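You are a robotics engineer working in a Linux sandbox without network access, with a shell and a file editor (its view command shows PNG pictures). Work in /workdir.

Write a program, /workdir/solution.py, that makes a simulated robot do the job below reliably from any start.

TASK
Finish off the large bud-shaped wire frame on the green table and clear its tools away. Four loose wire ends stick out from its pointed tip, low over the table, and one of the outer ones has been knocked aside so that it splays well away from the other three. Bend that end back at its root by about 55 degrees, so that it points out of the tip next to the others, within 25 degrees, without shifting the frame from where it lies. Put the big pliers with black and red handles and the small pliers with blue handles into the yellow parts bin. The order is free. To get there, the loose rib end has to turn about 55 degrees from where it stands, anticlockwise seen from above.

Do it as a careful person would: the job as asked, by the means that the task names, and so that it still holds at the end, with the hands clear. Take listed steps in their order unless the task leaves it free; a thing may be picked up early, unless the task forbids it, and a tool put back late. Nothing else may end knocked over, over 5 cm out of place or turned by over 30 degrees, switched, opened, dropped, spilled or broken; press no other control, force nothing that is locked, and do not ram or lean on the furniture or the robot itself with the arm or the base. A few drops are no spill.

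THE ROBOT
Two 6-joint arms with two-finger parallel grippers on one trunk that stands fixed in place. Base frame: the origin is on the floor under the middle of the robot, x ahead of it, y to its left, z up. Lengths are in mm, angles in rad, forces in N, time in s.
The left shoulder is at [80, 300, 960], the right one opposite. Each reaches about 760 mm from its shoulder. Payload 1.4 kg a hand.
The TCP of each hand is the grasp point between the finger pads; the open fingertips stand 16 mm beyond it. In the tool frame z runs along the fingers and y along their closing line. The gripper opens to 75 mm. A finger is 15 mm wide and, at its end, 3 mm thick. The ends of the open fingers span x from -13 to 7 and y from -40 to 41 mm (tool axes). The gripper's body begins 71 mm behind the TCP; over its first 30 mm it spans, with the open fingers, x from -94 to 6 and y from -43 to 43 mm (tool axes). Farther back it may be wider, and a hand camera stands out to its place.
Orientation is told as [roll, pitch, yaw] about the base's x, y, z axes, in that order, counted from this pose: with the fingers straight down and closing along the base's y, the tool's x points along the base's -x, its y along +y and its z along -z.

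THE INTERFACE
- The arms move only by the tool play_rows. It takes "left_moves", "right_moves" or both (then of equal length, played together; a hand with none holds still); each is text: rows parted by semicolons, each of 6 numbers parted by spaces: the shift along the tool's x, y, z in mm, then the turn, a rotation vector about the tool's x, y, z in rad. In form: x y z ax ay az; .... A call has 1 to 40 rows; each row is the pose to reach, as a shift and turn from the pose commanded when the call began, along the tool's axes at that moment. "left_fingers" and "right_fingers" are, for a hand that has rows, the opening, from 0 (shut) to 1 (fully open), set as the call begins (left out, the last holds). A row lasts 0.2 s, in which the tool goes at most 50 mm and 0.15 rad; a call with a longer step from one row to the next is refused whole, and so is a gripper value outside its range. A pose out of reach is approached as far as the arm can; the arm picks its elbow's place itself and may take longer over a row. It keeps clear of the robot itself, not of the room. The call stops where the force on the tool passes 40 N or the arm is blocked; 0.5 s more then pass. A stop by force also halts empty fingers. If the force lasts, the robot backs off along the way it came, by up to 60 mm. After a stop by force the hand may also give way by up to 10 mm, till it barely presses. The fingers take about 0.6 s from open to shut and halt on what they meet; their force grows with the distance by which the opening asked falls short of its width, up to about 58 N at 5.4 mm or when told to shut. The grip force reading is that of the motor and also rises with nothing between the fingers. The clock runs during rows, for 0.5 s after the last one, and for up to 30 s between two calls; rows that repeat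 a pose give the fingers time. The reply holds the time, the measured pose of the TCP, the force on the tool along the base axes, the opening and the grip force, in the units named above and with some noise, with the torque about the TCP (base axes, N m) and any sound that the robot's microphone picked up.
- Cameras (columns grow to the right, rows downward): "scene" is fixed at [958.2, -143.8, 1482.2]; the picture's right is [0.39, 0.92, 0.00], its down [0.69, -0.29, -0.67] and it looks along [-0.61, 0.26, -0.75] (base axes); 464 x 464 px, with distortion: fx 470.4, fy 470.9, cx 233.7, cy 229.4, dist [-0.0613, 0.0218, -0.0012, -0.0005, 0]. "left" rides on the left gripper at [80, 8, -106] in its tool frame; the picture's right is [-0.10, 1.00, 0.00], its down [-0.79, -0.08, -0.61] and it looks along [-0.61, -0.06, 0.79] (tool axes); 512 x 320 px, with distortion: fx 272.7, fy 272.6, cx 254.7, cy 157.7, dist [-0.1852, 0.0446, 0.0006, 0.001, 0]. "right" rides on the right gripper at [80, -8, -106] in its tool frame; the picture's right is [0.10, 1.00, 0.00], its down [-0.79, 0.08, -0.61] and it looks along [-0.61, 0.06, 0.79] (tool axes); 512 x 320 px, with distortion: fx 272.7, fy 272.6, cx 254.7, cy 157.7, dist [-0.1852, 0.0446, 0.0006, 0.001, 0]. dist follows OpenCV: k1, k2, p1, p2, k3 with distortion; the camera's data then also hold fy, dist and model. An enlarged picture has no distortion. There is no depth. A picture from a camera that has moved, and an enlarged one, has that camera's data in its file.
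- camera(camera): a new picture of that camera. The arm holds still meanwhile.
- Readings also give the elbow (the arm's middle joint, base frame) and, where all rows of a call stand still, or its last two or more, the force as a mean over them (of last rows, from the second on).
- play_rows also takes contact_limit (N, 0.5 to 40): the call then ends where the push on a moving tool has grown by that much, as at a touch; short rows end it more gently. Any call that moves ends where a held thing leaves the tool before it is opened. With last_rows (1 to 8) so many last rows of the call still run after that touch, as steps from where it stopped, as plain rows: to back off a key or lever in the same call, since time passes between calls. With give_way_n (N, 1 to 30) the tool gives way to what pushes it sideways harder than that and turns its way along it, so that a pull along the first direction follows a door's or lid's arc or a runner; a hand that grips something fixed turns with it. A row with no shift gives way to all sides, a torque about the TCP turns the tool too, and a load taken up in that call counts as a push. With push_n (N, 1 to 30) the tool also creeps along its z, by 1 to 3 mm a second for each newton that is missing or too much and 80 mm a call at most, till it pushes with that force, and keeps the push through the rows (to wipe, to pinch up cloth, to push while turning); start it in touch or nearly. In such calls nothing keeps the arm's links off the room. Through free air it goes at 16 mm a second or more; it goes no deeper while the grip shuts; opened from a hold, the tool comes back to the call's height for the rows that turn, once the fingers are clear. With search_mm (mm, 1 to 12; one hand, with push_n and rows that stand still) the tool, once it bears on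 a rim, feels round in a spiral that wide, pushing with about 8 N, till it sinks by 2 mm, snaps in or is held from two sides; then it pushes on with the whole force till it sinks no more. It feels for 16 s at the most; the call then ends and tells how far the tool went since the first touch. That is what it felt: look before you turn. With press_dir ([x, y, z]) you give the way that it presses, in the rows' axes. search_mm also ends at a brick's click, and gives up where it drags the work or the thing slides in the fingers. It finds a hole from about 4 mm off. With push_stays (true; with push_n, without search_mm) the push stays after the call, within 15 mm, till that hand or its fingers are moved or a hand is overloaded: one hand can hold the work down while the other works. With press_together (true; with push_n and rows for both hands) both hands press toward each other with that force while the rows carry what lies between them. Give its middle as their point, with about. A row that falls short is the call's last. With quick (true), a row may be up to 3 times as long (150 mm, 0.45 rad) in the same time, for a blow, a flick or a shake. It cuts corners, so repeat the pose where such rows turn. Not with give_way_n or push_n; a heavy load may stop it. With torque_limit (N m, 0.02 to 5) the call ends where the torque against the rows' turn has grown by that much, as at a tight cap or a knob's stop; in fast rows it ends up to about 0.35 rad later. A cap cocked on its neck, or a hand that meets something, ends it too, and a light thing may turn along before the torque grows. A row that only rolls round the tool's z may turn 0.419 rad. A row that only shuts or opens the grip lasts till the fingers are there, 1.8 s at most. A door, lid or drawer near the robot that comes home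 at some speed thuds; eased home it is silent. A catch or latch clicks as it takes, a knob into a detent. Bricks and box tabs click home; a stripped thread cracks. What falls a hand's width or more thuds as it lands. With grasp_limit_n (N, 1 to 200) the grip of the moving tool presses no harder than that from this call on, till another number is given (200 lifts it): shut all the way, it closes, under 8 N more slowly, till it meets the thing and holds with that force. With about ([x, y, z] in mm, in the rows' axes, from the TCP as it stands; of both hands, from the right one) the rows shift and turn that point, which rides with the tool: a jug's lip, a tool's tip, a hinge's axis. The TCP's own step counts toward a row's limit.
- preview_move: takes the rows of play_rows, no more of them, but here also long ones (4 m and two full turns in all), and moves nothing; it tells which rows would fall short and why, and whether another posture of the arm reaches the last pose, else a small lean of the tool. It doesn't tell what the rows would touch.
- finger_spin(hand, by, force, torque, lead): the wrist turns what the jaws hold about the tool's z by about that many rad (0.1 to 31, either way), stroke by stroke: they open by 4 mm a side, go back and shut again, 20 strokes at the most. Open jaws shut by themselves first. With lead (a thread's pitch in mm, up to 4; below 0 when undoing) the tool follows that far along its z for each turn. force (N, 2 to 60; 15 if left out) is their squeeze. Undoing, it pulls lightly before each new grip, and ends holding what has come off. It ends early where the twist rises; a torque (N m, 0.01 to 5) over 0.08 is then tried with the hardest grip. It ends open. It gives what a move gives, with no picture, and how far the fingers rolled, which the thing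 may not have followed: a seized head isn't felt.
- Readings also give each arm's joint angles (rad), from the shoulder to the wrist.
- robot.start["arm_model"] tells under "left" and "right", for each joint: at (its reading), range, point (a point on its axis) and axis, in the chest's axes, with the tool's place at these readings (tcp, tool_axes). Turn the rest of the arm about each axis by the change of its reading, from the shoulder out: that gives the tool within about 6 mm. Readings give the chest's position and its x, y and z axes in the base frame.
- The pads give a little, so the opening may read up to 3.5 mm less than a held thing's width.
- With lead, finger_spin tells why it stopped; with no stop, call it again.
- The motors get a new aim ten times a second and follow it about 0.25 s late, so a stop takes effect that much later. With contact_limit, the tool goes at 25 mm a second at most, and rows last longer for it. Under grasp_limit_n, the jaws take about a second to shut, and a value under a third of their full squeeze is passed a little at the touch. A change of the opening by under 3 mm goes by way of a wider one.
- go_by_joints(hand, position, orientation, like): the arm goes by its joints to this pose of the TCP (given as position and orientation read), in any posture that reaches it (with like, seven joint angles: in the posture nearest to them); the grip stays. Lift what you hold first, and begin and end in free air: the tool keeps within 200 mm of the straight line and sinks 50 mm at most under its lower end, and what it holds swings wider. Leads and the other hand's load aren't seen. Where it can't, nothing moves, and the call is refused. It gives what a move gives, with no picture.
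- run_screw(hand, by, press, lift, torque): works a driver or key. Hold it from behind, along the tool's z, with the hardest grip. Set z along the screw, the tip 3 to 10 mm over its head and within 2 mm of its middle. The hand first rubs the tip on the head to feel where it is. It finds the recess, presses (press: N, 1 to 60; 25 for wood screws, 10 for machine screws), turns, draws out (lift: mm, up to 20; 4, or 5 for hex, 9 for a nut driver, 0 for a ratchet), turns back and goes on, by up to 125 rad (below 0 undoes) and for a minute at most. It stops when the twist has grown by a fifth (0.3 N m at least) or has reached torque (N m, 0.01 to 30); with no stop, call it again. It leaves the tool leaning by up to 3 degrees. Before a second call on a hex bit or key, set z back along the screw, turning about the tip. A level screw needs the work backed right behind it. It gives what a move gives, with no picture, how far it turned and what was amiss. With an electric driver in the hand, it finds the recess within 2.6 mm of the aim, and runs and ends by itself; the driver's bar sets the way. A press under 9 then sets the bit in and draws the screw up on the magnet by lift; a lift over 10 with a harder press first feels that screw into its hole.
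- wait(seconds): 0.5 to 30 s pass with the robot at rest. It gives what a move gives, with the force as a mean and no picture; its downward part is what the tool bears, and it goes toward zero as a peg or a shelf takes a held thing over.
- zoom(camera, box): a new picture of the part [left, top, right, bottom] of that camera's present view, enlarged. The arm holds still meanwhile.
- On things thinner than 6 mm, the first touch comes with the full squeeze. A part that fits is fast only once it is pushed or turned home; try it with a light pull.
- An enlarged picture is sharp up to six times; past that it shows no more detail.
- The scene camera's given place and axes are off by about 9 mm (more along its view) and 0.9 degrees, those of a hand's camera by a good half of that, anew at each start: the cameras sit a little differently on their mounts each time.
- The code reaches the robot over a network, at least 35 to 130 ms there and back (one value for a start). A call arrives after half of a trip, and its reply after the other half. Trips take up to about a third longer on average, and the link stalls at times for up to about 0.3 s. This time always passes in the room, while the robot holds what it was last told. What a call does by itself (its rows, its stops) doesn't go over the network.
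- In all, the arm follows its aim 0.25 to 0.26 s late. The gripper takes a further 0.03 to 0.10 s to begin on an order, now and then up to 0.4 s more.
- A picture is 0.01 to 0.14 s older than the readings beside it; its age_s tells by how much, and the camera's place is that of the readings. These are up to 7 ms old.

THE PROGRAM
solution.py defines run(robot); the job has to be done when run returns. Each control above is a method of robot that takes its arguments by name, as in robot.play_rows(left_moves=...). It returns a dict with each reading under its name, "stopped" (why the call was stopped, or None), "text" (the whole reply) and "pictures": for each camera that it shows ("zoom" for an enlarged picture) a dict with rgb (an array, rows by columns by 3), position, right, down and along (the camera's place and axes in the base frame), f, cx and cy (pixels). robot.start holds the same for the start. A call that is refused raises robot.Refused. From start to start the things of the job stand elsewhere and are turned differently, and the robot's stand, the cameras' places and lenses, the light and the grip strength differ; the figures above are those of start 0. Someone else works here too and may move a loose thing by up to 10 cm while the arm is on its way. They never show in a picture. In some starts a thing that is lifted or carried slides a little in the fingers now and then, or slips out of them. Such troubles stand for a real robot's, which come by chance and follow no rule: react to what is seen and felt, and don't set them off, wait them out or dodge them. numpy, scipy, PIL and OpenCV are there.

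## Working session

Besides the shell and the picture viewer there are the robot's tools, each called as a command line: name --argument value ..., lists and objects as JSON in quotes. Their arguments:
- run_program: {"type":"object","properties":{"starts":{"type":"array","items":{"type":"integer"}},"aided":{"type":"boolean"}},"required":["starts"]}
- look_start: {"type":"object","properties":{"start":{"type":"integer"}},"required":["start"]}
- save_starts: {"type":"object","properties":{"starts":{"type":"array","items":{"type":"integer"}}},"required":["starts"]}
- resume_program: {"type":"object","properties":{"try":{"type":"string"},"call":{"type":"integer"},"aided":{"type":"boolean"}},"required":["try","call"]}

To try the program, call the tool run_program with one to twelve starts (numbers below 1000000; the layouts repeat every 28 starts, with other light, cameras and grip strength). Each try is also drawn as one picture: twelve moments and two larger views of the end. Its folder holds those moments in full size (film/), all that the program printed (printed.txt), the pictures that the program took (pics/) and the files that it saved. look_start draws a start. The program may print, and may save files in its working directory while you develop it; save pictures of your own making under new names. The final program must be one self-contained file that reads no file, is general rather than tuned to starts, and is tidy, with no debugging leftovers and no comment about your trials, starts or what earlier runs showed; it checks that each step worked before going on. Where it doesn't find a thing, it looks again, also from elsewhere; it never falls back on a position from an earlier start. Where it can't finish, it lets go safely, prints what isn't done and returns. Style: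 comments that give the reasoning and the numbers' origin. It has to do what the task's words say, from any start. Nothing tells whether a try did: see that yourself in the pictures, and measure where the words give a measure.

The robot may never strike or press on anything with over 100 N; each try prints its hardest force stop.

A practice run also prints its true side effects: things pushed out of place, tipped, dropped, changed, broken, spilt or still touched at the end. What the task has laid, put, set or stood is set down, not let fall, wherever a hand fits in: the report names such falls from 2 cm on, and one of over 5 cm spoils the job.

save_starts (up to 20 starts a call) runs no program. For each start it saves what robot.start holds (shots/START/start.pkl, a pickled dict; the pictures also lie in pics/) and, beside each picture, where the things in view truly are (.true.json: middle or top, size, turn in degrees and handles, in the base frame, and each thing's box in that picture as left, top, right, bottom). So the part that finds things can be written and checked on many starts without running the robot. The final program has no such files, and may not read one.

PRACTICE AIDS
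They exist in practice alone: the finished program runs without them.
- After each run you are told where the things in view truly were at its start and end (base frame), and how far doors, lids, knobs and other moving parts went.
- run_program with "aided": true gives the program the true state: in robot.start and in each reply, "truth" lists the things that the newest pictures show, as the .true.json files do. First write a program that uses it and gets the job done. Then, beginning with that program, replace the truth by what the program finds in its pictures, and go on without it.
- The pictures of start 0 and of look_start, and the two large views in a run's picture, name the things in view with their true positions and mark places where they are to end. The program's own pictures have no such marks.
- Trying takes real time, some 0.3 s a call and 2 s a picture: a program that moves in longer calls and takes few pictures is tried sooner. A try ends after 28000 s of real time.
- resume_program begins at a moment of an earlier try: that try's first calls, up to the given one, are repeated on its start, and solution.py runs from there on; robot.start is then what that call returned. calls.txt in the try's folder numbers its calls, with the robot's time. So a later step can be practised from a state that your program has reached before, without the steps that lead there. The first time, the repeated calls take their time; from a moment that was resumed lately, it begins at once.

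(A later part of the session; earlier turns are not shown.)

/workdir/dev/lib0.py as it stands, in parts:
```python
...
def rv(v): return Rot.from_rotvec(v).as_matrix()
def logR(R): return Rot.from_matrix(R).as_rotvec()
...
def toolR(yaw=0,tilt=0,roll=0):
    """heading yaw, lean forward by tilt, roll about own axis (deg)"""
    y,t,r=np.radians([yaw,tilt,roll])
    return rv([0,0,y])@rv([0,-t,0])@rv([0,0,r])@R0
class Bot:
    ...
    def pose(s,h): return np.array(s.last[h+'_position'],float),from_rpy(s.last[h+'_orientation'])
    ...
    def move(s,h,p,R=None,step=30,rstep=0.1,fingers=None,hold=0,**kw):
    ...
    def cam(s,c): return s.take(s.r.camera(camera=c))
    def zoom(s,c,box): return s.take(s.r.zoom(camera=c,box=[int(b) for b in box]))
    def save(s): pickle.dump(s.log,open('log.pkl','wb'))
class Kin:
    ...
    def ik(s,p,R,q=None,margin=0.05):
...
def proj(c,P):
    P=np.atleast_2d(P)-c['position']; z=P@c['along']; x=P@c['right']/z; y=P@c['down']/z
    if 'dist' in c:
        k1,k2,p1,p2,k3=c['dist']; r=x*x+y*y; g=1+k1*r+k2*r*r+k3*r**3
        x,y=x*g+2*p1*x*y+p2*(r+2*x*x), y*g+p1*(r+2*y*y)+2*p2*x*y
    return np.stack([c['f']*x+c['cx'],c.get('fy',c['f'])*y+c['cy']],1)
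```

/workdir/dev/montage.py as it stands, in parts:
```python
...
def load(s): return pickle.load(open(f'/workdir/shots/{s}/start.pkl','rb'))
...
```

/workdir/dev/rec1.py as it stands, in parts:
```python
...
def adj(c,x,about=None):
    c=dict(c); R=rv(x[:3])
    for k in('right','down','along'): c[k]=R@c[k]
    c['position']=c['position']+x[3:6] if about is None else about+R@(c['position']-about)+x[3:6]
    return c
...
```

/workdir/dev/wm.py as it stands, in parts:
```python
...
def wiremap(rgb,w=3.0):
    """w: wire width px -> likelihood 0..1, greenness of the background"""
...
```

View /workdir/viz/a.png

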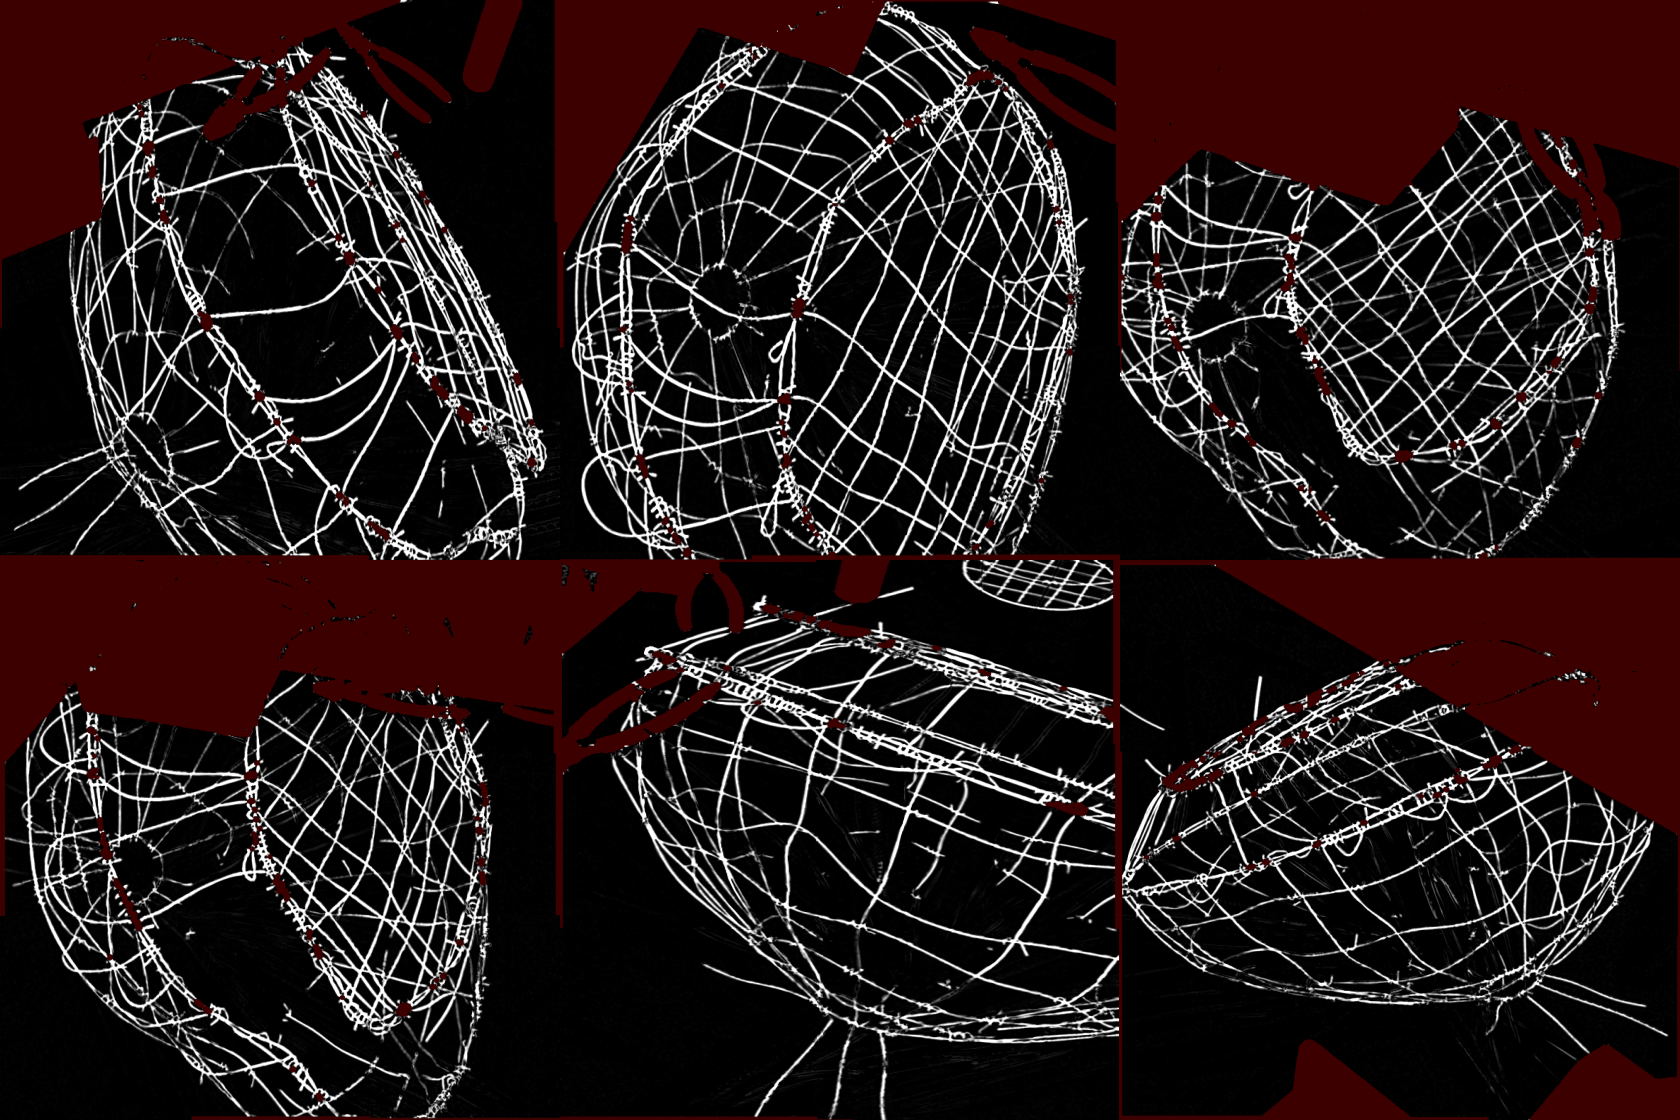

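```bash
cd /workdir; cat > dev/rec3.py <<'E'
import sys; sys.path.insert(0,'/workdir/dev')
from lib0 import *; from wm import *
from rec1 import adj
from scipy import ndimage as ndi
from scipy.optimize import minimize
from scipy.spatial import cKDTree
C0=np.array([681,84,0.])
ENDS=[np.array(w,float)-C0 for w in ([(675,-71,756),(660,-74,763),(635,-86,776),(609,-92,788)],[(688,-82,759),(687,-104,758),(682,-141,754),(682,-179,750)],[(700,-79,764),(703,-103,768),(714,-146,774),(720,-188,780)],[(715,-78,760),(723,-94,762),(735,-127,761),(749,-157,759)])]
def dense(w,d=2.):
    s=np.r_[0,np.cumsum(np.linalg.norm(np.diff(w,axis=0),axis=1))]; t=np.arange(0,s[-1],d)
    return np.stack([np.interp(t,s,w[:,i]) for i in range(3)],1)
E=np.vstack([dense(w) for w in ENDS]); TIP=np.array([15,-155,760.])
def samp(M,uv): return ndi.map_coordinates(M,[uv[:,1],uv[:,0]],order=1,mode='constant')
def resp(c,s):
    m=np.clip(c['M']*2.5,0,1)
    return cv2.GaussianBlur(m,(0,0),s)-cv2.GaussianBlur(m,(0,0),s*3+2)
def shift(c,P,rng,s=1.5):
    M=resp(c,s); uv=np.round(proj(c,P)).astype(int); Mp=np.pad(M,rng+300)
    A=np.zeros((2*rng+1,)*2,np.float32)
    for u,v in uv:
        if -250<u<M.shape[1]+250 and -250<v<M.shape[0]+250: A+=Mp[v+300:v+301+2*rng,u+300:u+301+2*rng]
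    j,i=np.unravel_index(A.argmax(),A.shape); B=A.copy(); B[max(0,j-5):j+6,max(0,i-5):i+6]=0
    d=np.linalg.norm(c['position']-TIP)
    w=(c['right']*(j-rng)-c['down']*(i-rng))/c['f']
    return adj(c,np.r_[w,0,0,0]),A.max()/len(P),B.max()/len(P),(i-rng,j-rng)
def refine(c,P,sig,prior=0.002):
    ctr=P.mean(0); sc=np.array([.005]*3+[1]*3)
    for s in sig:
        M=resp(c,s)
        f=lambda x:-samp(M,proj(adj(c,x*sc,ctr),P)).mean()*10+prior*(x@x)*.1
        r=minimize(f,np.zeros(6),method='BFGS',options=dict(eps=.05,maxiter=25,gtol=2e-3))
        c=adj(c,r.x*sc,ctr)
    return c,-r.fun/10
def carve(V,lo,hi,step,ctr,rad,thr,minv=4,dil=1):
    xs=[np.arange(lo[i],hi[i],step,dtype=np.float32) for i in range(3)]
    Ms=[np.where(c['G'],np.clip(cv2.dilate(c['M'],np.ones((dil,dil)))*3,0,1),np.nan).astype(np.float32) for c in V]
    out=[];sc=[]
    for z in xs[2]:
        P=np.stack(np.meshgrid(xs[0],xs[1],[z],indexing='ij'),-1).reshape(-1,3)
        P=P[np.linalg.norm(P-ctr,axis=1)<rad]
        if not len(P): continue
        s=np.zeros(len(P)); n=np.zeros(len(P))
        for c,M in zip(V,Ms):
            uv=np.round(proj(c,P)).astype(int); ok=(uv[:,0]>=0)&(uv[:,1]>=0)&(uv[:,0]<M.shape[1])&(uv[:,1]<M.shape[0])
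            v=np.full(len(P),np.nan,np.float32); v[ok]=M[uv[ok,1],uv[ok,0]]; g=~np.isnan(v)
            s[g]+=v[g]; n+=g
        q=(s+0.2*2)/(n+2); k=(q>thr)&(n>=minv); out.append(P[k]); sc.append(q[k])
    return np.vstack(out),np.concatenate(sc)
def thin(P,q,r):
    t=cKDTree(P); dead=np.zeros(len(P),bool); keep=[]
    for i in np.argsort(-q):
        if dead[i]: continue
        keep.append(i); dead[t.query_ball_point(P[i],r)]=True
    return P[keep],q[keep]
def show(P,name,k=1.2,lo=(-240,-290,700),hi=(240,210,1040),extra=None):
    ims=[]
    for a,b in((0,1),(0,2),(1,2)):
        im=np.zeros((int((hi[1]-lo[1])*k),int((hi[a]-lo[a])*k),3),np.uint8); d=3-a-b
        for p in P:
            t=(p[d]-lo[d])/(hi[d]-lo[d])
            cv2.circle(im,(int((p[a]-lo[a])*k),im.shape[0]-int((p[b]-lo[b])*k)),1,(int(255*(1-t)),200,int(255*t)),-1)
        if extra is not None:
            for p in extra: cv2.circle(im,(int((p[a]-lo[a])*k),im.shape[0]-int((p[b]-lo[b])*k)),1,(255,0,255),-1)
        ims.append(im)
    cv2.imwrite(name,np.hstack(ims))
if __name__=='__main__':
    V=pickle.load(open('/workdir/dev/sceneviews.pkl','rb'))
    for i,c in enumerate(V):
        c2,a,b,d=shift(c,E,50); print(c['s'],round(a,3),round(b,3),d); c['ok']=a>1.35*b
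        if c['ok']: V[i]={**c2,'ok':True}
    lo=np.array([-230,-285,716]); hi=np.array([230,200,1030])
    for rad in(50,70,100,140,190,260,400,400):
        G=[c for c in V if c['ok']]
        P,q=carve(G,lo,hi,1.0 if rad<100 else 1.5,TIP,rad,0.62,4,2); P,q=thin(P,q,2.5)
        Pm=np.vstack([P[np.argsort(-q)[:3000]],E,E])
        o=[]
        for i,c in enumerate(V):
            if not c['ok']:
                c2,a,b,d=shift(c,Pm[::2],50); print('  new',c['s'],round(a,3),round(b,3),d)
                if a<1.3*b: continue
                c={**c2,'ok':True}
            V[i],s=refine(c,Pm,[2,1.2]); o.append((c['s'],round(float(s),2)))
        print(rad,len(P),o,flush=True)
    pickle.dump(V,open('/workdir/dev/sceneviews2.pkl','wb')); np.save('/workdir/dev/P1.npy',np.c_[P,q])
    show(P,'/workdir/viz/a.png',extra=E)
E
time python3 dev/rec3.py
```

```text
0 0.329 0.194 (np.int64(10), np.int64(0))
1 0.22 0.148 (np.int64(-4), np.int64(1))
3 0.065 0.064 (np.int64(24), np.int64(27))
4 0.182 0.097 (np.int64(-7), np.int64(-24))
11 0.292 0.195 (np.int64(9), np.int64(0))
14 0.325 0.193 (np.int64(-12), np.int64(-6))
16 0.21 0.128 (np.int64(-20), np.int64(-12))
19 0.209 0.126 (np.int64(-8), np.int64(22))
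25 0.234 0.129 (np.int64(29), np.int64(36))
27 0.281 0.156 (np.int64(29), np.int64(-12))
  new 3 0.037 0.037 (np.int64(25), np.int64(37))
50 373 [(0, 0.28), (1, 0.24), (4, 0.18), (11, 0.28), (14, 0.27), (16, 0.17), (19, 0.21), (25, 0.21), (27, 0.3)]
  new 3 0.034 0.034 (np.int64(27), np.int64(15))
70 678 [(0, 0.27), (1, 0.25), (4, 0.19), (11, 0.28), (14, 0.24), (16, 0.19), (19, 0.22), (25, 0.18), (27, 0.29)]
  new 3 0.028 0.028 (np.int64(49), np.int64(35))
100 1130 [(0, 0.27), (1, 0.24), (4, 0.19), (11, 0.27), (14, 0.21), (16, 0.19), (19, 0.2), (25, 0.16), (27, 0.27)]
  new 3 0.028 0.023 (np.int64(-6), np.int64(33))
140 1912 [(0, 0.23), (1, 0.23), (4, 0.18), (11, 0.25), (14, 0.2), (16, 0.17), (19, 0.18), (25, 0.12), (27, 0.25)]
  new 3 0.016 0.015 (np.int64(26), np.int64(14))
190 3397 [(0, 0.2), (1, 0.24), (4, 0.16), (11, 0.24), (14, 0.2), (16, 0.15), (19, 0.15), (25, 0.1), (27, 0.25)]
  new 3 0.014 0.014 (np.int64(-31), np.int64(35))
260 6819 [(0, 0.23), (1, 0.24), (4, 0.15), (11, 0.24), (14, 0.19), (16, 0.13), (19, 0.18), (25, 0.07), (27, 0.24)]
  new 3 0.016 0.011 (np.int64(-50), np.int64(30))
400 22694 [(0, 0.24), (1, 0.24), (3, 0.02), (4, 0.14), (11, 0.2), (14, 0.19), (16, 0.18), (19, 0.2), (25, 0.09), (27, 0.2)]
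400 21262 [(0, 0.24), (1, 0.23), (3, 0.14), (4, 0.15), (11, 0.18), (14, 0.16), (16, 0.13), (19, 0.19), (25, 0.07), (27, 0.18)]
real	0m39.958s
user	0m37.922s
sys	0m1.734s
```

View /workdir/viz/a.png

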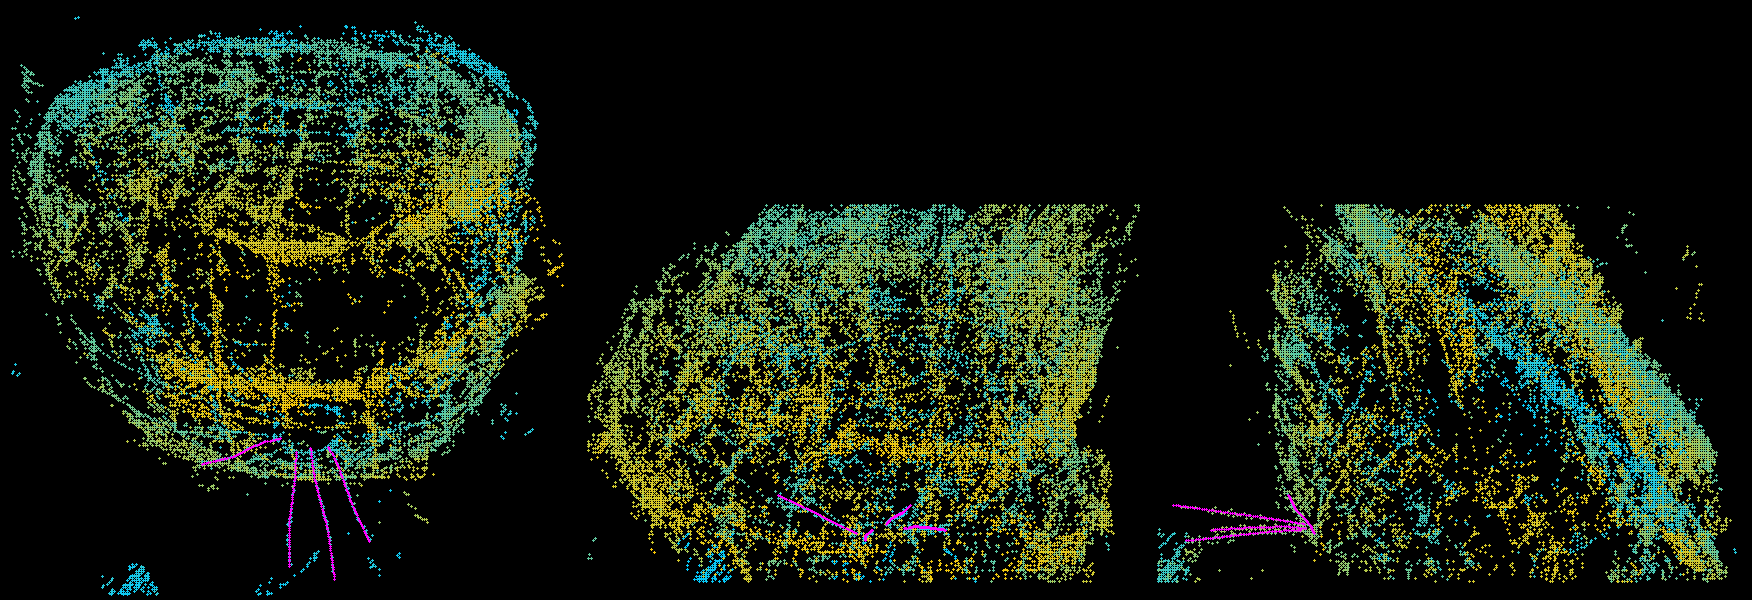

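```bash
cd /workdir; cat > dev/rec4.py <<'E'
import sys; sys.path.insert(0,'/workdir/dev')
from rec3 import *
def ridges(M,s=1.3,thr=0.06):
    m=np.sqrt(np.clip(M,0,1)).astype(np.float32)
    xx=ndi.gaussian_filter(m,s,order=(0,2)); yy=ndi.gaussian_filter(m,s,order=(2,0)); xy=ndi.gaussian_filter(m,s,order=(1,1))
    g=ndi.gaussian_filter(m,s)
    lam=-((xx+yy)/2-np.hypot((xx-yy)/2,xy))*s*s
    th=0.5*np.arctan2(-2*xy,yy-xx)
    nx,ny=np.cos(th),np.sin(th); Y,X=np.mgrid[:M.shape[0],:M.shape[1]].astype(np.float32)
    a=cv2.remap(g,X+nx,Y+ny,1); b=cv2.remap(g,X-nx,Y-ny,1)
    R=(lam>thr)&(g>=a)&(g>=b)
    off=np.clip((a-b)/(2*(2*g-a-b)+1e-6),-.5,.5)
    D,(iy,ix)=ndi.distance_transform_edt(~R,return_indices=True)
    return dict(D=D.astype(np.float32),px=(X+off*nx)[iy,ix],py=(Y+off*ny)[iy,ix],nx=nx[iy,ix],ny=ny[iy,ix])
def meas(c,P):
    uv=proj(c,P); H,W=c['G'].shape; u=np.clip(np.round(uv[:,0]).astype(int),0,W-1); v=np.clip(np.round(uv[:,1]).astype(int),0,H-1)
    z=(P-c['position'])@c['along']
    ok=(uv[:,0]>1)&(uv[:,0]<W-2)&(uv[:,1]>1)&(uv[:,1]<H-2)&c['G'][v,u]&(z>30)
    r=c['r']; k=z/c['f']
    return ok,r['D'][v,u]*k,uv,u,v,k
def planes(c,uv,u,v):
    r=c['r']; nx,ny=r['nx'][v,u],r['ny'][v,u]; px,py=r['px'][v,u],r['py'][v,u]
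    n=nx[:,None]*c['right']+ny[:,None]*c['down']-((nx*(px-c['cx'])+ny*(py-c['cy']))/c['f'])[:,None]*c['along']
    return n/np.linalg.norm(n,axis=1)[:,None]
def fitpts(V,P,sig,its=3):
    for it in range(its):
        N=[];Wt=[];OK=[];Rs=[]
        for c in V:
            ok,d,uv,u,v,k=meas(c,P); n=planes(c,uv,u,v); rs=np.einsum('ij,ij->i',P-c['position'],n)
            N.append(n); Wt.append(ok*np.exp(-np.maximum(np.abs(rs),d-0.7*k)**2/2/sig**2)); OK.append(ok); Rs.append(rs)
        N=np.array(N);Wt=np.array(Wt);OK=np.array(OK);Rs=np.array(Rs); w=Wt
        for j in range(3):
            A=np.einsum('vp,vpi,vpj->pij',w,N,N); ev,U=np.linalg.eigh(A); D=U[:,:,0]
            w=Wt*np.exp(-np.einsum('vpi,pi->vp',N,D)**2/2/(0.3,0.2,0.15)[j]**2)
        if it<its-1:
            A=np.einsum('vp,vpi,vpj->pij',w,N,N)+0.1*np.eye(3)+10*D[:,:,None]*D[:,None,:]
            P=P-np.linalg.solve(A,np.einsum('vp,vpi->pi',w*Rs,N)[...,None])[...,0]
    return P,D,w.sum(0)/(OK.sum(0)+2),OK.sum(0),ev[:,1]
def carve2(V,lo,hi,step,ctr,rad,sig,thr,pre=0.45):
    xs=[np.arange(lo[i],hi[i],step,dtype=np.float32) for i in range(3)]; cand=[]
    for z in xs[2]:
        P=np.stack(np.meshgrid(xs[0],xs[1],[z],indexing='ij'),-1).reshape(-1,3); P=P[np.linalg.norm(P-ctr,axis=1)<rad]
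        if not len(P): continue
        s=np.zeros(len(P)); n=np.zeros(len(P))
        for c in V:
            ok,d,*_=meas(c,P); s+=ok*np.exp(-d*d/2/(sig*sig+step*step/6)); n+=ok
        cand.append(P[s/(n+2)>pre])
    cand=np.vstack(cand).astype(float); o=[fitpts(V,cand[i:i+20000],sig) for i in range(0,len(cand),20000)]
    P,D,q,n,e=[np.concatenate(x) for x in zip(*o)]; k=(q>thr)&(e>0.25); P,D,q=P[k],D[k],q[k]
    t=cKDTree(P); dead=np.zeros(len(P),bool); keep=[]
    for i in np.argsort(-q):
        if not dead[i]: keep.append(i); dead[t.query_ball_point(P[i],1.8)]=True
    P,D,q=P[keep],D[keep],q[keep]
    t=cKDTree(P); pr=t.query_pairs(5.5,output_type='ndarray'); d=P[pr[:,0]]-P[pr[:,1]]; d/=np.linalg.norm(d,axis=1)[:,None]
    g=(np.abs((d*D[pr[:,0]]).sum(1))>.93)&(np.abs((d*D[pr[:,1]]).sum(1))>.93); pr=pr[g]
    from scipy.sparse import coo_matrix; from scipy.sparse.csgraph import connected_components
    _,lab=connected_components(coo_matrix((np.ones(len(pr)),pr.T),shape=(len(P),)*2),directed=False)
    k=np.bincount(lab)[lab]>=5
    return P[k],D[k],q[k]
def icp(c,P,D,sigs,pri=(0.05,8.)):
    ctr=P.mean(0); tot=np.zeros(6)
    for sig in sigs:
        ok,d,uv,u,v,k=meas(c,P); n=planes(c,uv,u,v); rs=np.einsum('ij,ij->i',P-c['position'],n)
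        w=ok*np.exp(-np.maximum(np.abs(rs),d-.7*k)**2/2/sig**2)*np.exp(-np.einsum('ij,ij->i',n,D)**2/2/.15**2)
        J=np.c_[np.cross(P-ctr,n),n]; L=np.diag([1/pri[0]**2]*3+[1/pri[1]**2]*3)*5
        x=np.linalg.solve(J.T@(J*w[:,None])+L,J.T@(w*rs)-L@tot); tot+=x
        c=adj(c,x,ctr)
    return c,w.sum()/max(1,ok.sum())
ED=np.vstack([np.gradient(dense(w),axis=0) for w in ENDS]); ED/=np.linalg.norm(ED,axis=1)[:,None]
lo=np.array([-230,-285,716]); hi=np.array([230,200,1030])
if __name__=='__main__':
    V=pickle.load(open('/workdir/dev/sceneviews.pkl','rb'))
    for i,c in enumerate(V):
        c['r']=ridges(c['M']); c2,a,b,d=shift(c,E,50); c['ok']=a>1.35*b
        if c['ok']: V[i]={**c2,'ok':True}
    for rad in(50,60,75,90,110,130,160,190,230,280,400,400):
        G=[c for c in V if c['ok']]
        P,D,q=carve2(G,lo,hi,1.5,TIP,rad,1.0,0.42)
        Pm=np.vstack([P,E]); Dm=np.vstack([D,ED]); o=[]
        for i,c in enumerate(V):
            if not c['ok']:
                c2,a,b,d=shift(c,Pm[::2],70)
                if a<1.3*b: continue
                c={**c2,'ok':True}
            V[i],s=icp(c,Pm,Dm,[2.5]*4+[1.5]*4+[1]*4,(0.015,8)); o.append((c['s'],round(float(s),2)))
        print(rad,len(P),o,flush=True)
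    pickle.dump(V,open('/workdir/dev/sceneviews2.pkl','wb')); np.save('/workdir/dev/P1.npy',np.c_[P,D,q])
    show(P,'/workdir/viz/a.png',extra=E)
E
time python3 dev/rec4.py
```

```text
50 184 [(0, 0.66), (1, 0.65), (3, 0.42), (4, 0.48), (11, 0.73), (14, 0.71), (16, 0.56), (19, 0.53), (25, 0.68), (27, 0.75)]
60 305 [(0, 0.68), (1, 0.64), (3, 0.6), (4, 0.59), (11, 0.72), (14, 0.71), (16, 0.64), (19, 0.62), (25, 0.66), (27, 0.77)]
75 531 [(0, 0.69), (1, 0.68), (3, 0.63), (4, 0.62), (11, 0.72), (14, 0.7), (16, 0.61), (19, 0.64), (25, 0.67), (27, 0.76)]
90 745 [(0, 0.69), (1, 0.72), (3, 0.61), (4, 0.62), (11, 0.71), (14, 0.68), (16, 0.63), (19, 0.65), (25, 0.66), (27, 0.76)]
110 1125 [(0, 0.68), (1, 0.72), (3, 0.64), (4, 0.64), (11, 0.72), (14, 0.65), (16, 0.62), (19, 0.63), (25, 0.65), (27, 0.76)]
130 1508 [(0, 0.69), (1, 0.71), (3, 0.67), (4, 0.63), (11, 0.73), (14, 0.64), (16, 0.61), (19, 0.65), (25, 0.66), (27, 0.76)]
160 2198 [(0, 0.68), (1, 0.69), (3, 0.67), (4, 0.64), (11, 0.73), (14, 0.6), (16, 0.63), (19, 0.65), (25, 0.66), (27, 0.76)]
190 3350 [(0, 0.68), (1, 0.71), (3, 0.7), (4, 0.65), (11, 0.75), (14, 0.62), (16, 0.64), (19, 0.63), (25, 0.69), (27, 0.78)]
230 6347 [(0, 0.68), (1, 0.73), (3, 0.72), (4, 0.7), (11, 0.79), (14, 0.65), (16, 0.69), (19, 0.65), (25, 0.74), (27, 0.8)]
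280 14558 [(0, 0.72), (1, 0.7), (3, 0.76), (4, 0.73), (11, 0.84), (14, 0.69), (16, 0.67), (19, 0.69), (25, 0.73), (27, 0.83)]
400 29344 [(0, 0.73), (1, 0.7), (3, 0.75), (4, 0.75), (11, 0.8), (14, 0.67), (16, 0.65), (19, 0.72), (25, 0.67), (27, 0.8)]
400 29340 [(0, 0.74), (1, 0.69), (3, 0.76), (4, 0.75), (11, 0.8), (14, 0.67), (16, 0.65), (19, 0.73), (25, 0.69), (27, 0.81)]
real	1m37.432s
user	1m36.582s
sys	0m0.337s
```

View /workdir/viz/a.png

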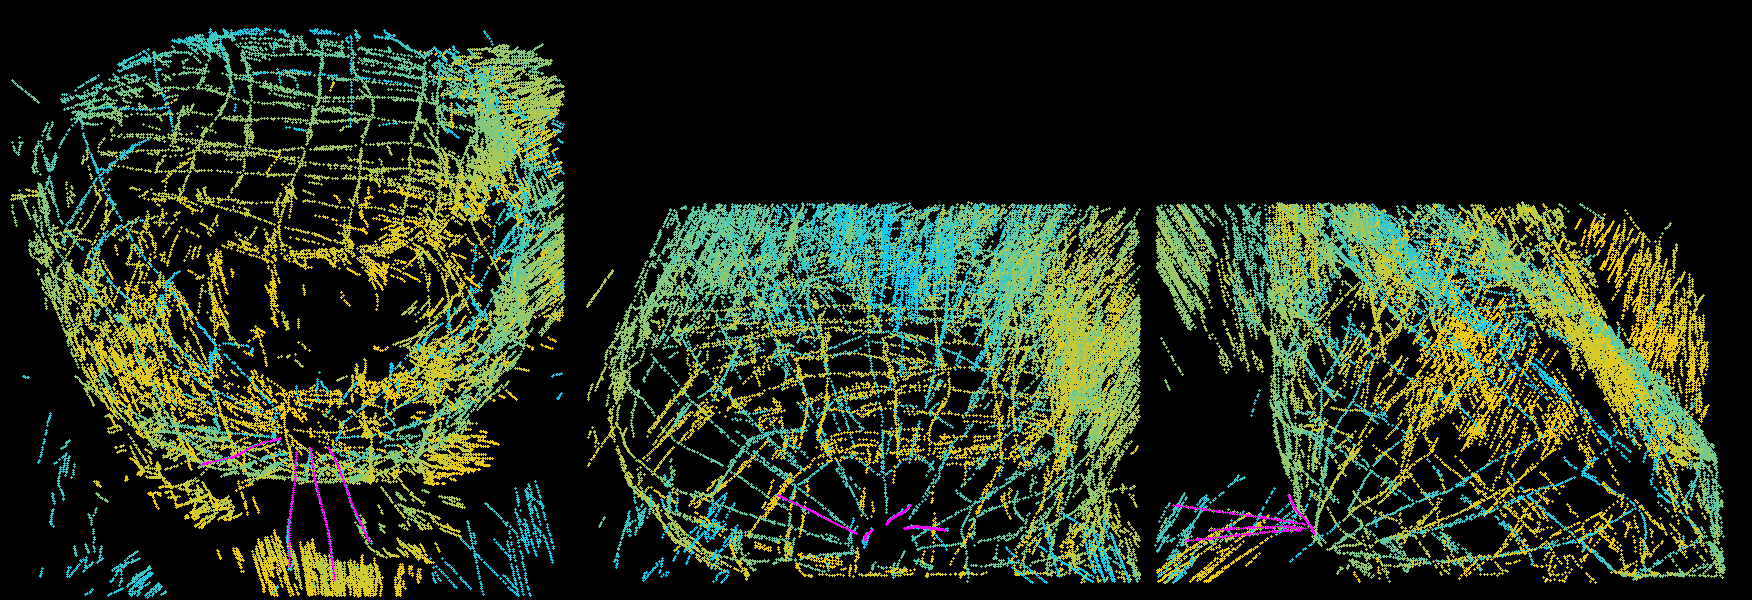

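```bash
cd /workdir; cat > dev/rec5.py <<'E'
import sys; sys.path.insert(0,'/workdir/dev')
from rec4 import *
FC={0:(681,84),1:(736,84),3:(688,34),4:(656,136),11:(706,184),14:(687,84),16:(606,49),19:(656,110),25:(606,60),27:(638,134)}
if __name__=='__main__':
  V=pickle.load(open('/workdir/dev/sceneviews2.pkl','rb'))
  X=np.load('/workdir/dev/P1.npy'); P,D=X[:,:3],X[:,3:6]
  P,D,q,n,e=fitpts(V,P,1.0); k=(q*(n+2)>5.0)&(np.linalg.norm(P-TIP,axis=1)<170); P,D=np.vstack([P[k],E]),np.vstack([D[k],ED]); print(len(P))
  H=[]
  for s in FC:
    L=pickle.load(open(f'/workdir/runs/006_start{s}/log.pkl','rb')); C=np.r_[FC[s],0.]
    Z=[r['pictures']['zoom'] for r in L if 'zoom' in r.get('pictures',{}) and r['pictures']['zoom']['rgb'].shape[0]==320]
    for z in Z:
        c=dict(z); c['position']=z['position']-C; c['M'],c['G']=wiremap(z['rgb'],2.0*z['f']/np.linalg.norm(c['position']-TIP)); c['G']&=cv2.blur(z['rgb'][...,1].astype(float)-z['rgb'][...,0],(9,9))>15; c['M']*=c['G']; c['r']=ridges(c['M'],1.1,0.04); c['s']=s
        best=None
        for roll in(-4,-2,0,2,4):
            c2,a,b,d=shift(adj(c,np.r_[np.radians(roll)*(TIP-c['position'])/np.linalg.norm(TIP-c['position']),0,0,0]),P,70,2.0)
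            c2,sc=icp(c2,P,D,[3]*5+[1.5]*4+[1]*4,(0.05,10))
            if best is None or sc>best[0]: best=sc,c2
        sc,c2=best; B=lambda c:np.array([c['right'],c['down'],c['along']]).T
        Re=B(c2)@B(c).T
        print(s,round(sc,2),'rot',np.round(np.degrees(logR(Re)),1),'cam shift',np.round(c2['position']-c['position'],1))
        if sc>0.33: H.append(c2)
  pickle.dump(H,open('/workdir/dev/handviews.pkl','wb'))
E
time python3 dev/rec5.py
```

```text
1747
0 0.38 rot [ 2.1 -0.2 -1.7] cam shift [ 0.2  0.3 -3.9]
0 0.37 rot [ 2.3 -0.1 -1. ] cam shift [-2.6 -0.2 -3.4]
0 0.41 rot [ 1.7  0.  -1.9] cam shift [-2.8  3.2 -3.3]
0 0.41 rot [ 2.4  0.3 -0.5] cam shift [-1.9 -1.2 -4.2]
1 0.41 rot [-0.5  1.4  3.4] cam shift [ 6.  -5.4 -1.1]
1 0.41 rot [-0.9  1.4  3.6] cam shift [ 7.8 -1.3  1.5]
1 0.4 rot [-1.   1.5  3.7] cam shift [ 3.  -7.9 -0.4]
1 0.43 rot [-1.6 -3.3  3.8] cam shift [12.7  1.  23.2]
3 0.42 rot [-1.4  2.5 -1.2] cam shift [ 4.1 -1.1  0. ]
3 0.43 rot [-1.1  3.  -1.3] cam shift [ 2.4  7.5 -1.8]
3 0.5 rot [-2.2  2.4 -1.9] cam shift [ 2.2  7.7 -0.5]
3 0.47 rot [-0.6  3.4 -1.1] cam shift [ 1.9  3.3 -4.1]
4 0.37 rot [-2.  -0.4  1.6] cam shift [ 6.8  3.  -8.7]
4 0.41 rot [-1.4 -0.3  2.2] cam shift [ 8.   7.3 -7.1]
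4 0.43 rot [-1.9 -0.1  2.1] cam shift [10.5  3.1 -7.5]
4 0.44 rot [-1.4  0.   2.2] cam shift [ 9.7  6.8 -6.7]
11 0.34 rot [ 0.2 -4.3 -3.4] cam shift [-6.4 18.1 -5.5]
11 0.35 rot [ 0.4 -3.8 -2.6] cam shift [-11.9  11.    1.3]
11 0.37 rot [ 0.7 -3.9 -3. ] cam shift [-10.2  10.4  -2.6]
11 0.41 rot [ 0.9 -3.4 -2.6] cam shift [-13.7  10.9   5.5]
14 0.38 rot [ 0.4  3.8 -3.9] cam shift [7.5 1.3 0.6]
14 0.4 rot [ 1.5  3.9 -3.5] cam shift [ 1.   6.6 -6.3]
14 0.44 rot [ 0.2  4.2 -4.4] cam shift [2.4 4.6 0.5]
14 0.42 rot [ 2.3  4.  -3.1] cam shift [ -3.8   1.6 -12.1]
16 0.37 rot [-0.2 -1.5 -2. ] cam shift [ -5.4   3.8 -10.5]
16 0.4 rot [-0.4 -1.5 -1.1] cam shift [-3.4 -2.2 -5.6]
16 0.44 rot [-0.1 -1.5 -1.6] cam shift [-6.1 -0.2 -8.7]
16 0.47 rot [-0.4 -1.6 -1.2] cam shift [-2.7 -0.7 -6.2]
19 0.36 rot [ 1.1 -0.4  2.1] cam shift [ 8.7 -2.  -9. ]
19 0.39 rot [ 0.5 -0.5  2.1] cam shift [ 6.4  5.9 -6.8]
19 0.44 rot [ 0.6 -0.5  1.6] cam shift [ 7.   2.6 -9.1]
19 0.44 rot [ 0.2 -0.3  2.5] cam shift [ 7.6  5.9 -5.9]
25 0.43 rot [-2.1 -1.3 -0.5] cam shift [ 2.1  1.7 -0.5]
25 0.44 rot [-2.1 -0.7  0.1] cam shift [4.5 7.1 0.7]
25 0.49 rot [-2.  -1.1 -0.3] cam shift [0.8 2.2 1.5]
25 0.52 rot [-2.2 -0.7 -0.4] cam shift [-0.7  7.4  4.2]
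27 0.35 rot [ 0.8 -3.4 -2.6] cam shift [ -8.8  11.9 -11.6]
27 0.38 rot [ 0.4 -3.6 -1.6] cam shift [-12.8  -0.4  -3.5]
27 0.42 rot [ 0.8 -3.4 -2.2] cam shift [-14.    3.7  -7.7]
27 0.39 rot [ 0.3 -3.8 -2. ] cam shift [-17.4  -0.4  -1.4]
real	0m6.392s
user	0m5.878s
sys	0m0.673s
```

```bash
cd /workdir; cat > dev/rec6.py <<'E'
import sys; sys.path.insert(0,'/workdir/dev')
from rec4 import *
import rec4
V=pickle.load(open('/workdir/dev/sceneviews2.pkl','rb')); H=pickle.load(open('/workdir/dev/handviews.pkl','rb')); del H[7]
def fit_all(P,A):
    o=[fitpts(A,P[i:i+5000],1.0) for i in range(0,len(P),5000)]
    return [np.concatenate(x) for x in zip(*o)]
def chains(P,D,n=5):
    from scipy.sparse import coo_matrix; from scipy.sparse.csgraph import connected_components
    t=cKDTree(P); pr=t.query_pairs(6.5,output_type='ndarray'); d=P[pr[:,0]]-P[pr[:,1]]; d/=np.linalg.norm(d,axis=1)[:,None]+1e-9
    g=(np.abs((d*D[pr[:,0]]).sum(1))>.93)&(np.abs((d*D[pr[:,1]]).sum(1))>.93); pr=pr[g]
    _,lab=connected_components(coo_matrix((np.ones(len(pr)),pr.T),shape=(len(P),)*2),directed=False)
    return np.bincount(lab)[lab]>=n
X=np.load('/workdir/dev/P1.npy'); P=X[:,:3]
for it in range(3):
    P1,D1,q,n,e=fit_all(P,V); ss=q*(n+2)
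    P2,D2,q2,n2,e2=fit_all(P1,V+H); _,_,q3,n3,_=fitpts(V,P2,1.0,1)
    k=(q3*(n3+2)>4.2)&(q3>0.47)&(q2>0.33)|(q2>0.42)&(n2>20)&(q3>0.3)
    Pk,Dk=P2[k],D2[k]; c=chains(Pk,Dk); Pk,Dk=Pk[c],Dk[c]; print(k.sum(),len(Pk))
    Pm=np.vstack([Pk,E,E]); Dm=np.vstack([Dk,ED,ED])
    for A,pri in((V,(0.015,8)),(H,(.05,10))):
        o=[]
        for i,c in enumerate(A): A[i],s=icp(c,Pm,Dm,[1.5]*4+[1]*4,pri); o.append(round(float(s),2))
        print(o)
np.save('/workdir/dev/P2.npy',np.c_[Pk,Dk]); pickle.dump((V,H),open('/workdir/dev/allviews.pkl','wb'))
show(Pk,'/workdir/viz/a.png',extra=E)
E
time python3 dev/rec6.py
```

```text
6315 4921
[0.73, 0.74, 0.72, 0.67, 0.71, 0.63, 0.73, 0.69, 0.73, 0.74]
[0.52, 0.57, 0.59, 0.57, 0.61, 0.59, 0.58, 0.63, 0.62, 0.73, 0.66, 0.55, 0.59, 0.65, 0.57, 0.46, 0.52, 0.51, 0.54, 0.57, 0.59, 0.63, 0.6, 0.53, 0.59, 0.63, 0.62, 0.53, 0.55, 0.62, 0.57, 0.62, 0.63, 0.7, 0.65, 0.5, 0.54, 0.6, 0.55]
6261 4934
[0.73, 0.76, 0.72, 0.68, 0.7, 0.64, 0.74, 0.69, 0.73, 0.73]
[0.53, 0.57, 0.58, 0.56, 0.61, 0.59, 0.59, 0.64, 0.61, 0.73, 0.65, 0.56, 0.6, 0.64, 0.57, 0.47, 0.52, 0.52, 0.54, 0.58, 0.6, 0.63, 0.59, 0.54, 0.59, 0.63, 0.62, 0.54, 0.55, 0.62, 0.57, 0.62, 0.63, 0.7, 0.66, 0.51, 0.53, 0.61, 0.55]
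6177 4924
[0.73, 0.76, 0.73, 0.69, 0.71, 0.64, 0.75, 0.7, 0.73, 0.74]
[0.53, 0.57, 0.58, 0.56, 0.6, 0.59, 0.58, 0.64, 0.62, 0.72, 0.65, 0.56, 0.6, 0.64, 0.58, 0.47, 0.52, 0.51, 0.53, 0.57, 0.6, 0.63, 0.6, 0.53, 0.6, 0.62, 0.62, 0.54, 0.56, 0.62, 0.58, 0.62, 0.63, 0.69, 0.66, 0.52, 0.53, 0.61, 0.55]
real	0m9.687s
user	0m9.082s
sys	0m0.767s
```

View /workdir/viz/a.png

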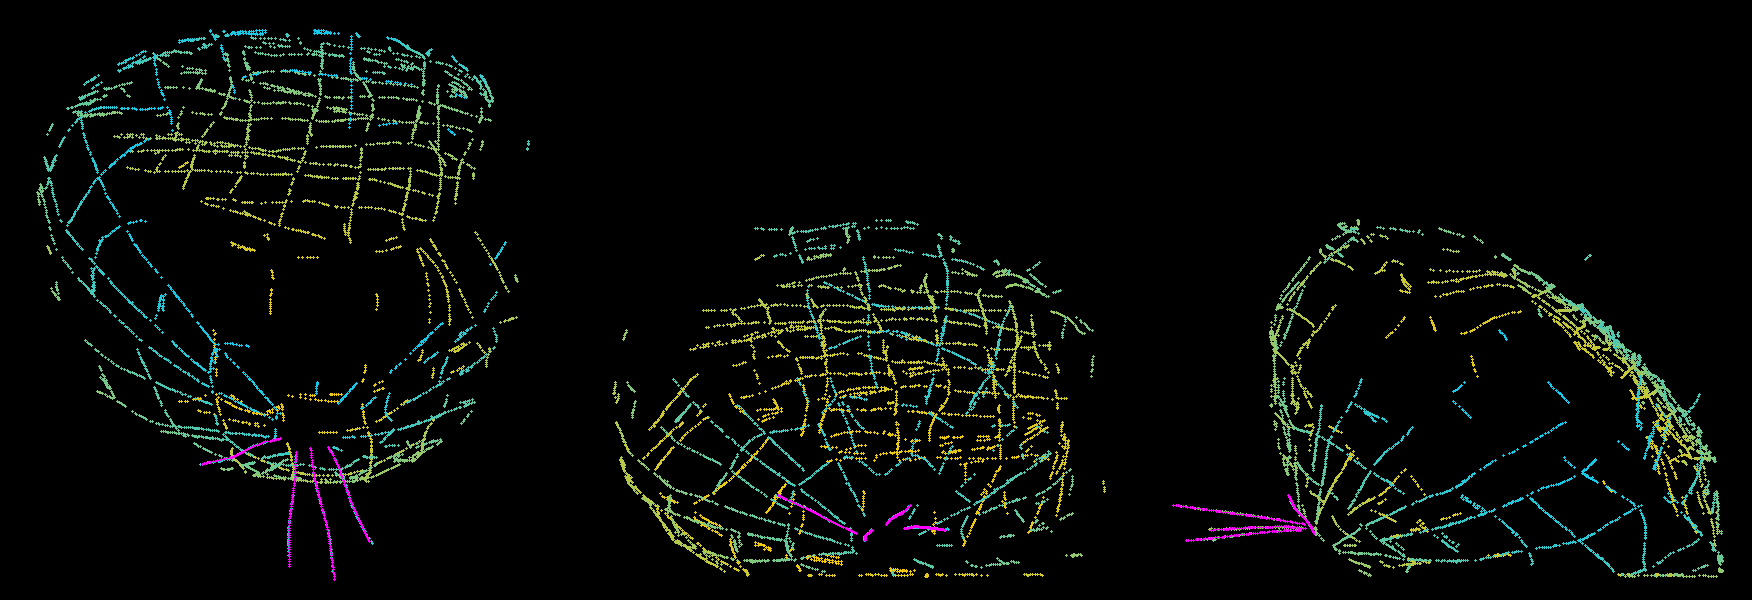

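```bash
cd /workdir; cat > dev/e3.py <<'E'
HAND=np.array([[0,0,10],[0,40,10],[0,-40,10],[80,0,-106],[100,0,-106],[-94,60,-71],[-94,-60,-71],[6,60,-71],[6,-60,-71],[-120,0,-170],[-120,0,-270],[-44,60,-240],[-44,-60,-240]],float)
def run(robot):
    b=Bot(robot); b.log.append({k:v for k,v in robot.start.items() if k!='text'})
    T={t['name']:t for t in robot.start['truth']}
    C=np.array(T['large wire frame']['centre'])*[1,1,0]
    sc=robot.start['pictures']['scene']; rng=np.random.default_rng(1)
    def free(p,R,h):
        P=HAND@R.T+p
        d=np.maximum(np.abs(P-C-[0,0,870])-[220,193,150],0)
        return np.linalg.norm(d,axis=1).min()>35 and P[:,2].min()>875 and P[:,0].min()>150 and P[:,1].min()>-470 and (P[:,1].min()>-20 if h=='left' else P[:,1].max()<60)
    import io,contextlib
    for h in('left','right'):
        K=Kin(robot.start,h); sg=1 if h=='left' else -1
        with contextlib.redirect_stdout(io.StringIO()):
            b.move(h,[310,300*sg,960],toolR(0,0))
        if h=='left':
            for roll,f in((0,1),(90,1),(-90,0),(0,0),(0,1)):
                with contextlib.redirect_stdout(io.StringIO()): b.move(h,[290,300*sg,900],toolR(0,0,roll),fingers=f,hold=3)
                u,v=proj(sc,[310,300*sg,1000])[0]
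                if (roll,f)!=(0,1) or len(b.log)<5: b.zoom('scene',[u-100,v-100,u+100,v+100])
        n=0
        for it in range(40000):
            p=np.array([rng.uniform(220,640),sg*rng.uniform(20,430),rng.uniform(900,1120)])
            hd=np.degrees(np.arctan2(p[1]-300*sg,p[0]-60))
            R=rv(np.radians([rng.uniform(-25,25),0,0]))@toolR(hd,rng.uniform(-5,45),rng.uniform(-100,100))
            if not free(p,R,h): continue
            tgt=C+([0,-155,790] if h=='right' and n%3 else [-130,0,860])
            cp=p+R@[80,8*sg,-106]; al=R@[-.61,-.06*sg,.79]; dn=R@[-.79,-.08*sg,-.61]; ri=R@[-.1*sg,1,0]
            d=tgt-cp
            if d@al<0 or not -0.42<d@dn/(d@al)<-0.05 or abs(d@ri/(d@al))>0.6: continue
            p0,Ra=b.pose(h); w=logR(Ra.T@R); q=None; ok=True
            for t in np.linspace(0,1,12)[1:]:
                pt,Rt=p0+(p-p0)*t,Ra@rv(w*t)
                if not free(pt,Rt,h) and t>.15: ok=False;break
                q=K.ik(pt,Rt,q,0.1)
                if q is None: ok=False;break
            if not ok: continue
            with contextlib.redirect_stdout(io.StringIO()): r=b.move(h,p,R,hold=3)
            if r['stopped'] or 'reach' in r['text']: print(r['stopped'],r['text'][-400:])
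            c=b.cam(h)['pictures'][h]
            u,v=proj(c,tgt)[0]; u=np.clip(u,100,411); v=np.clip(v,62,240)
            b.zoom(h,[u-100,v-62,u+100,v+62]); n+=1
            if n==(22 if h=='right' else 16): break
        print(h,n,it)
        with contextlib.redirect_stdout(io.StringIO()):
            p0,Ra=b.pose(h); b.move(h,[min(p0[0],300),p0[1],max(p0[2],960)],Ra); b.move(h,[260,330*sg,980],toolR(0,0))
    b.save()
E
cat dev/lib0.py dev/e3.py > solution.py
```

```text
(no output)
```

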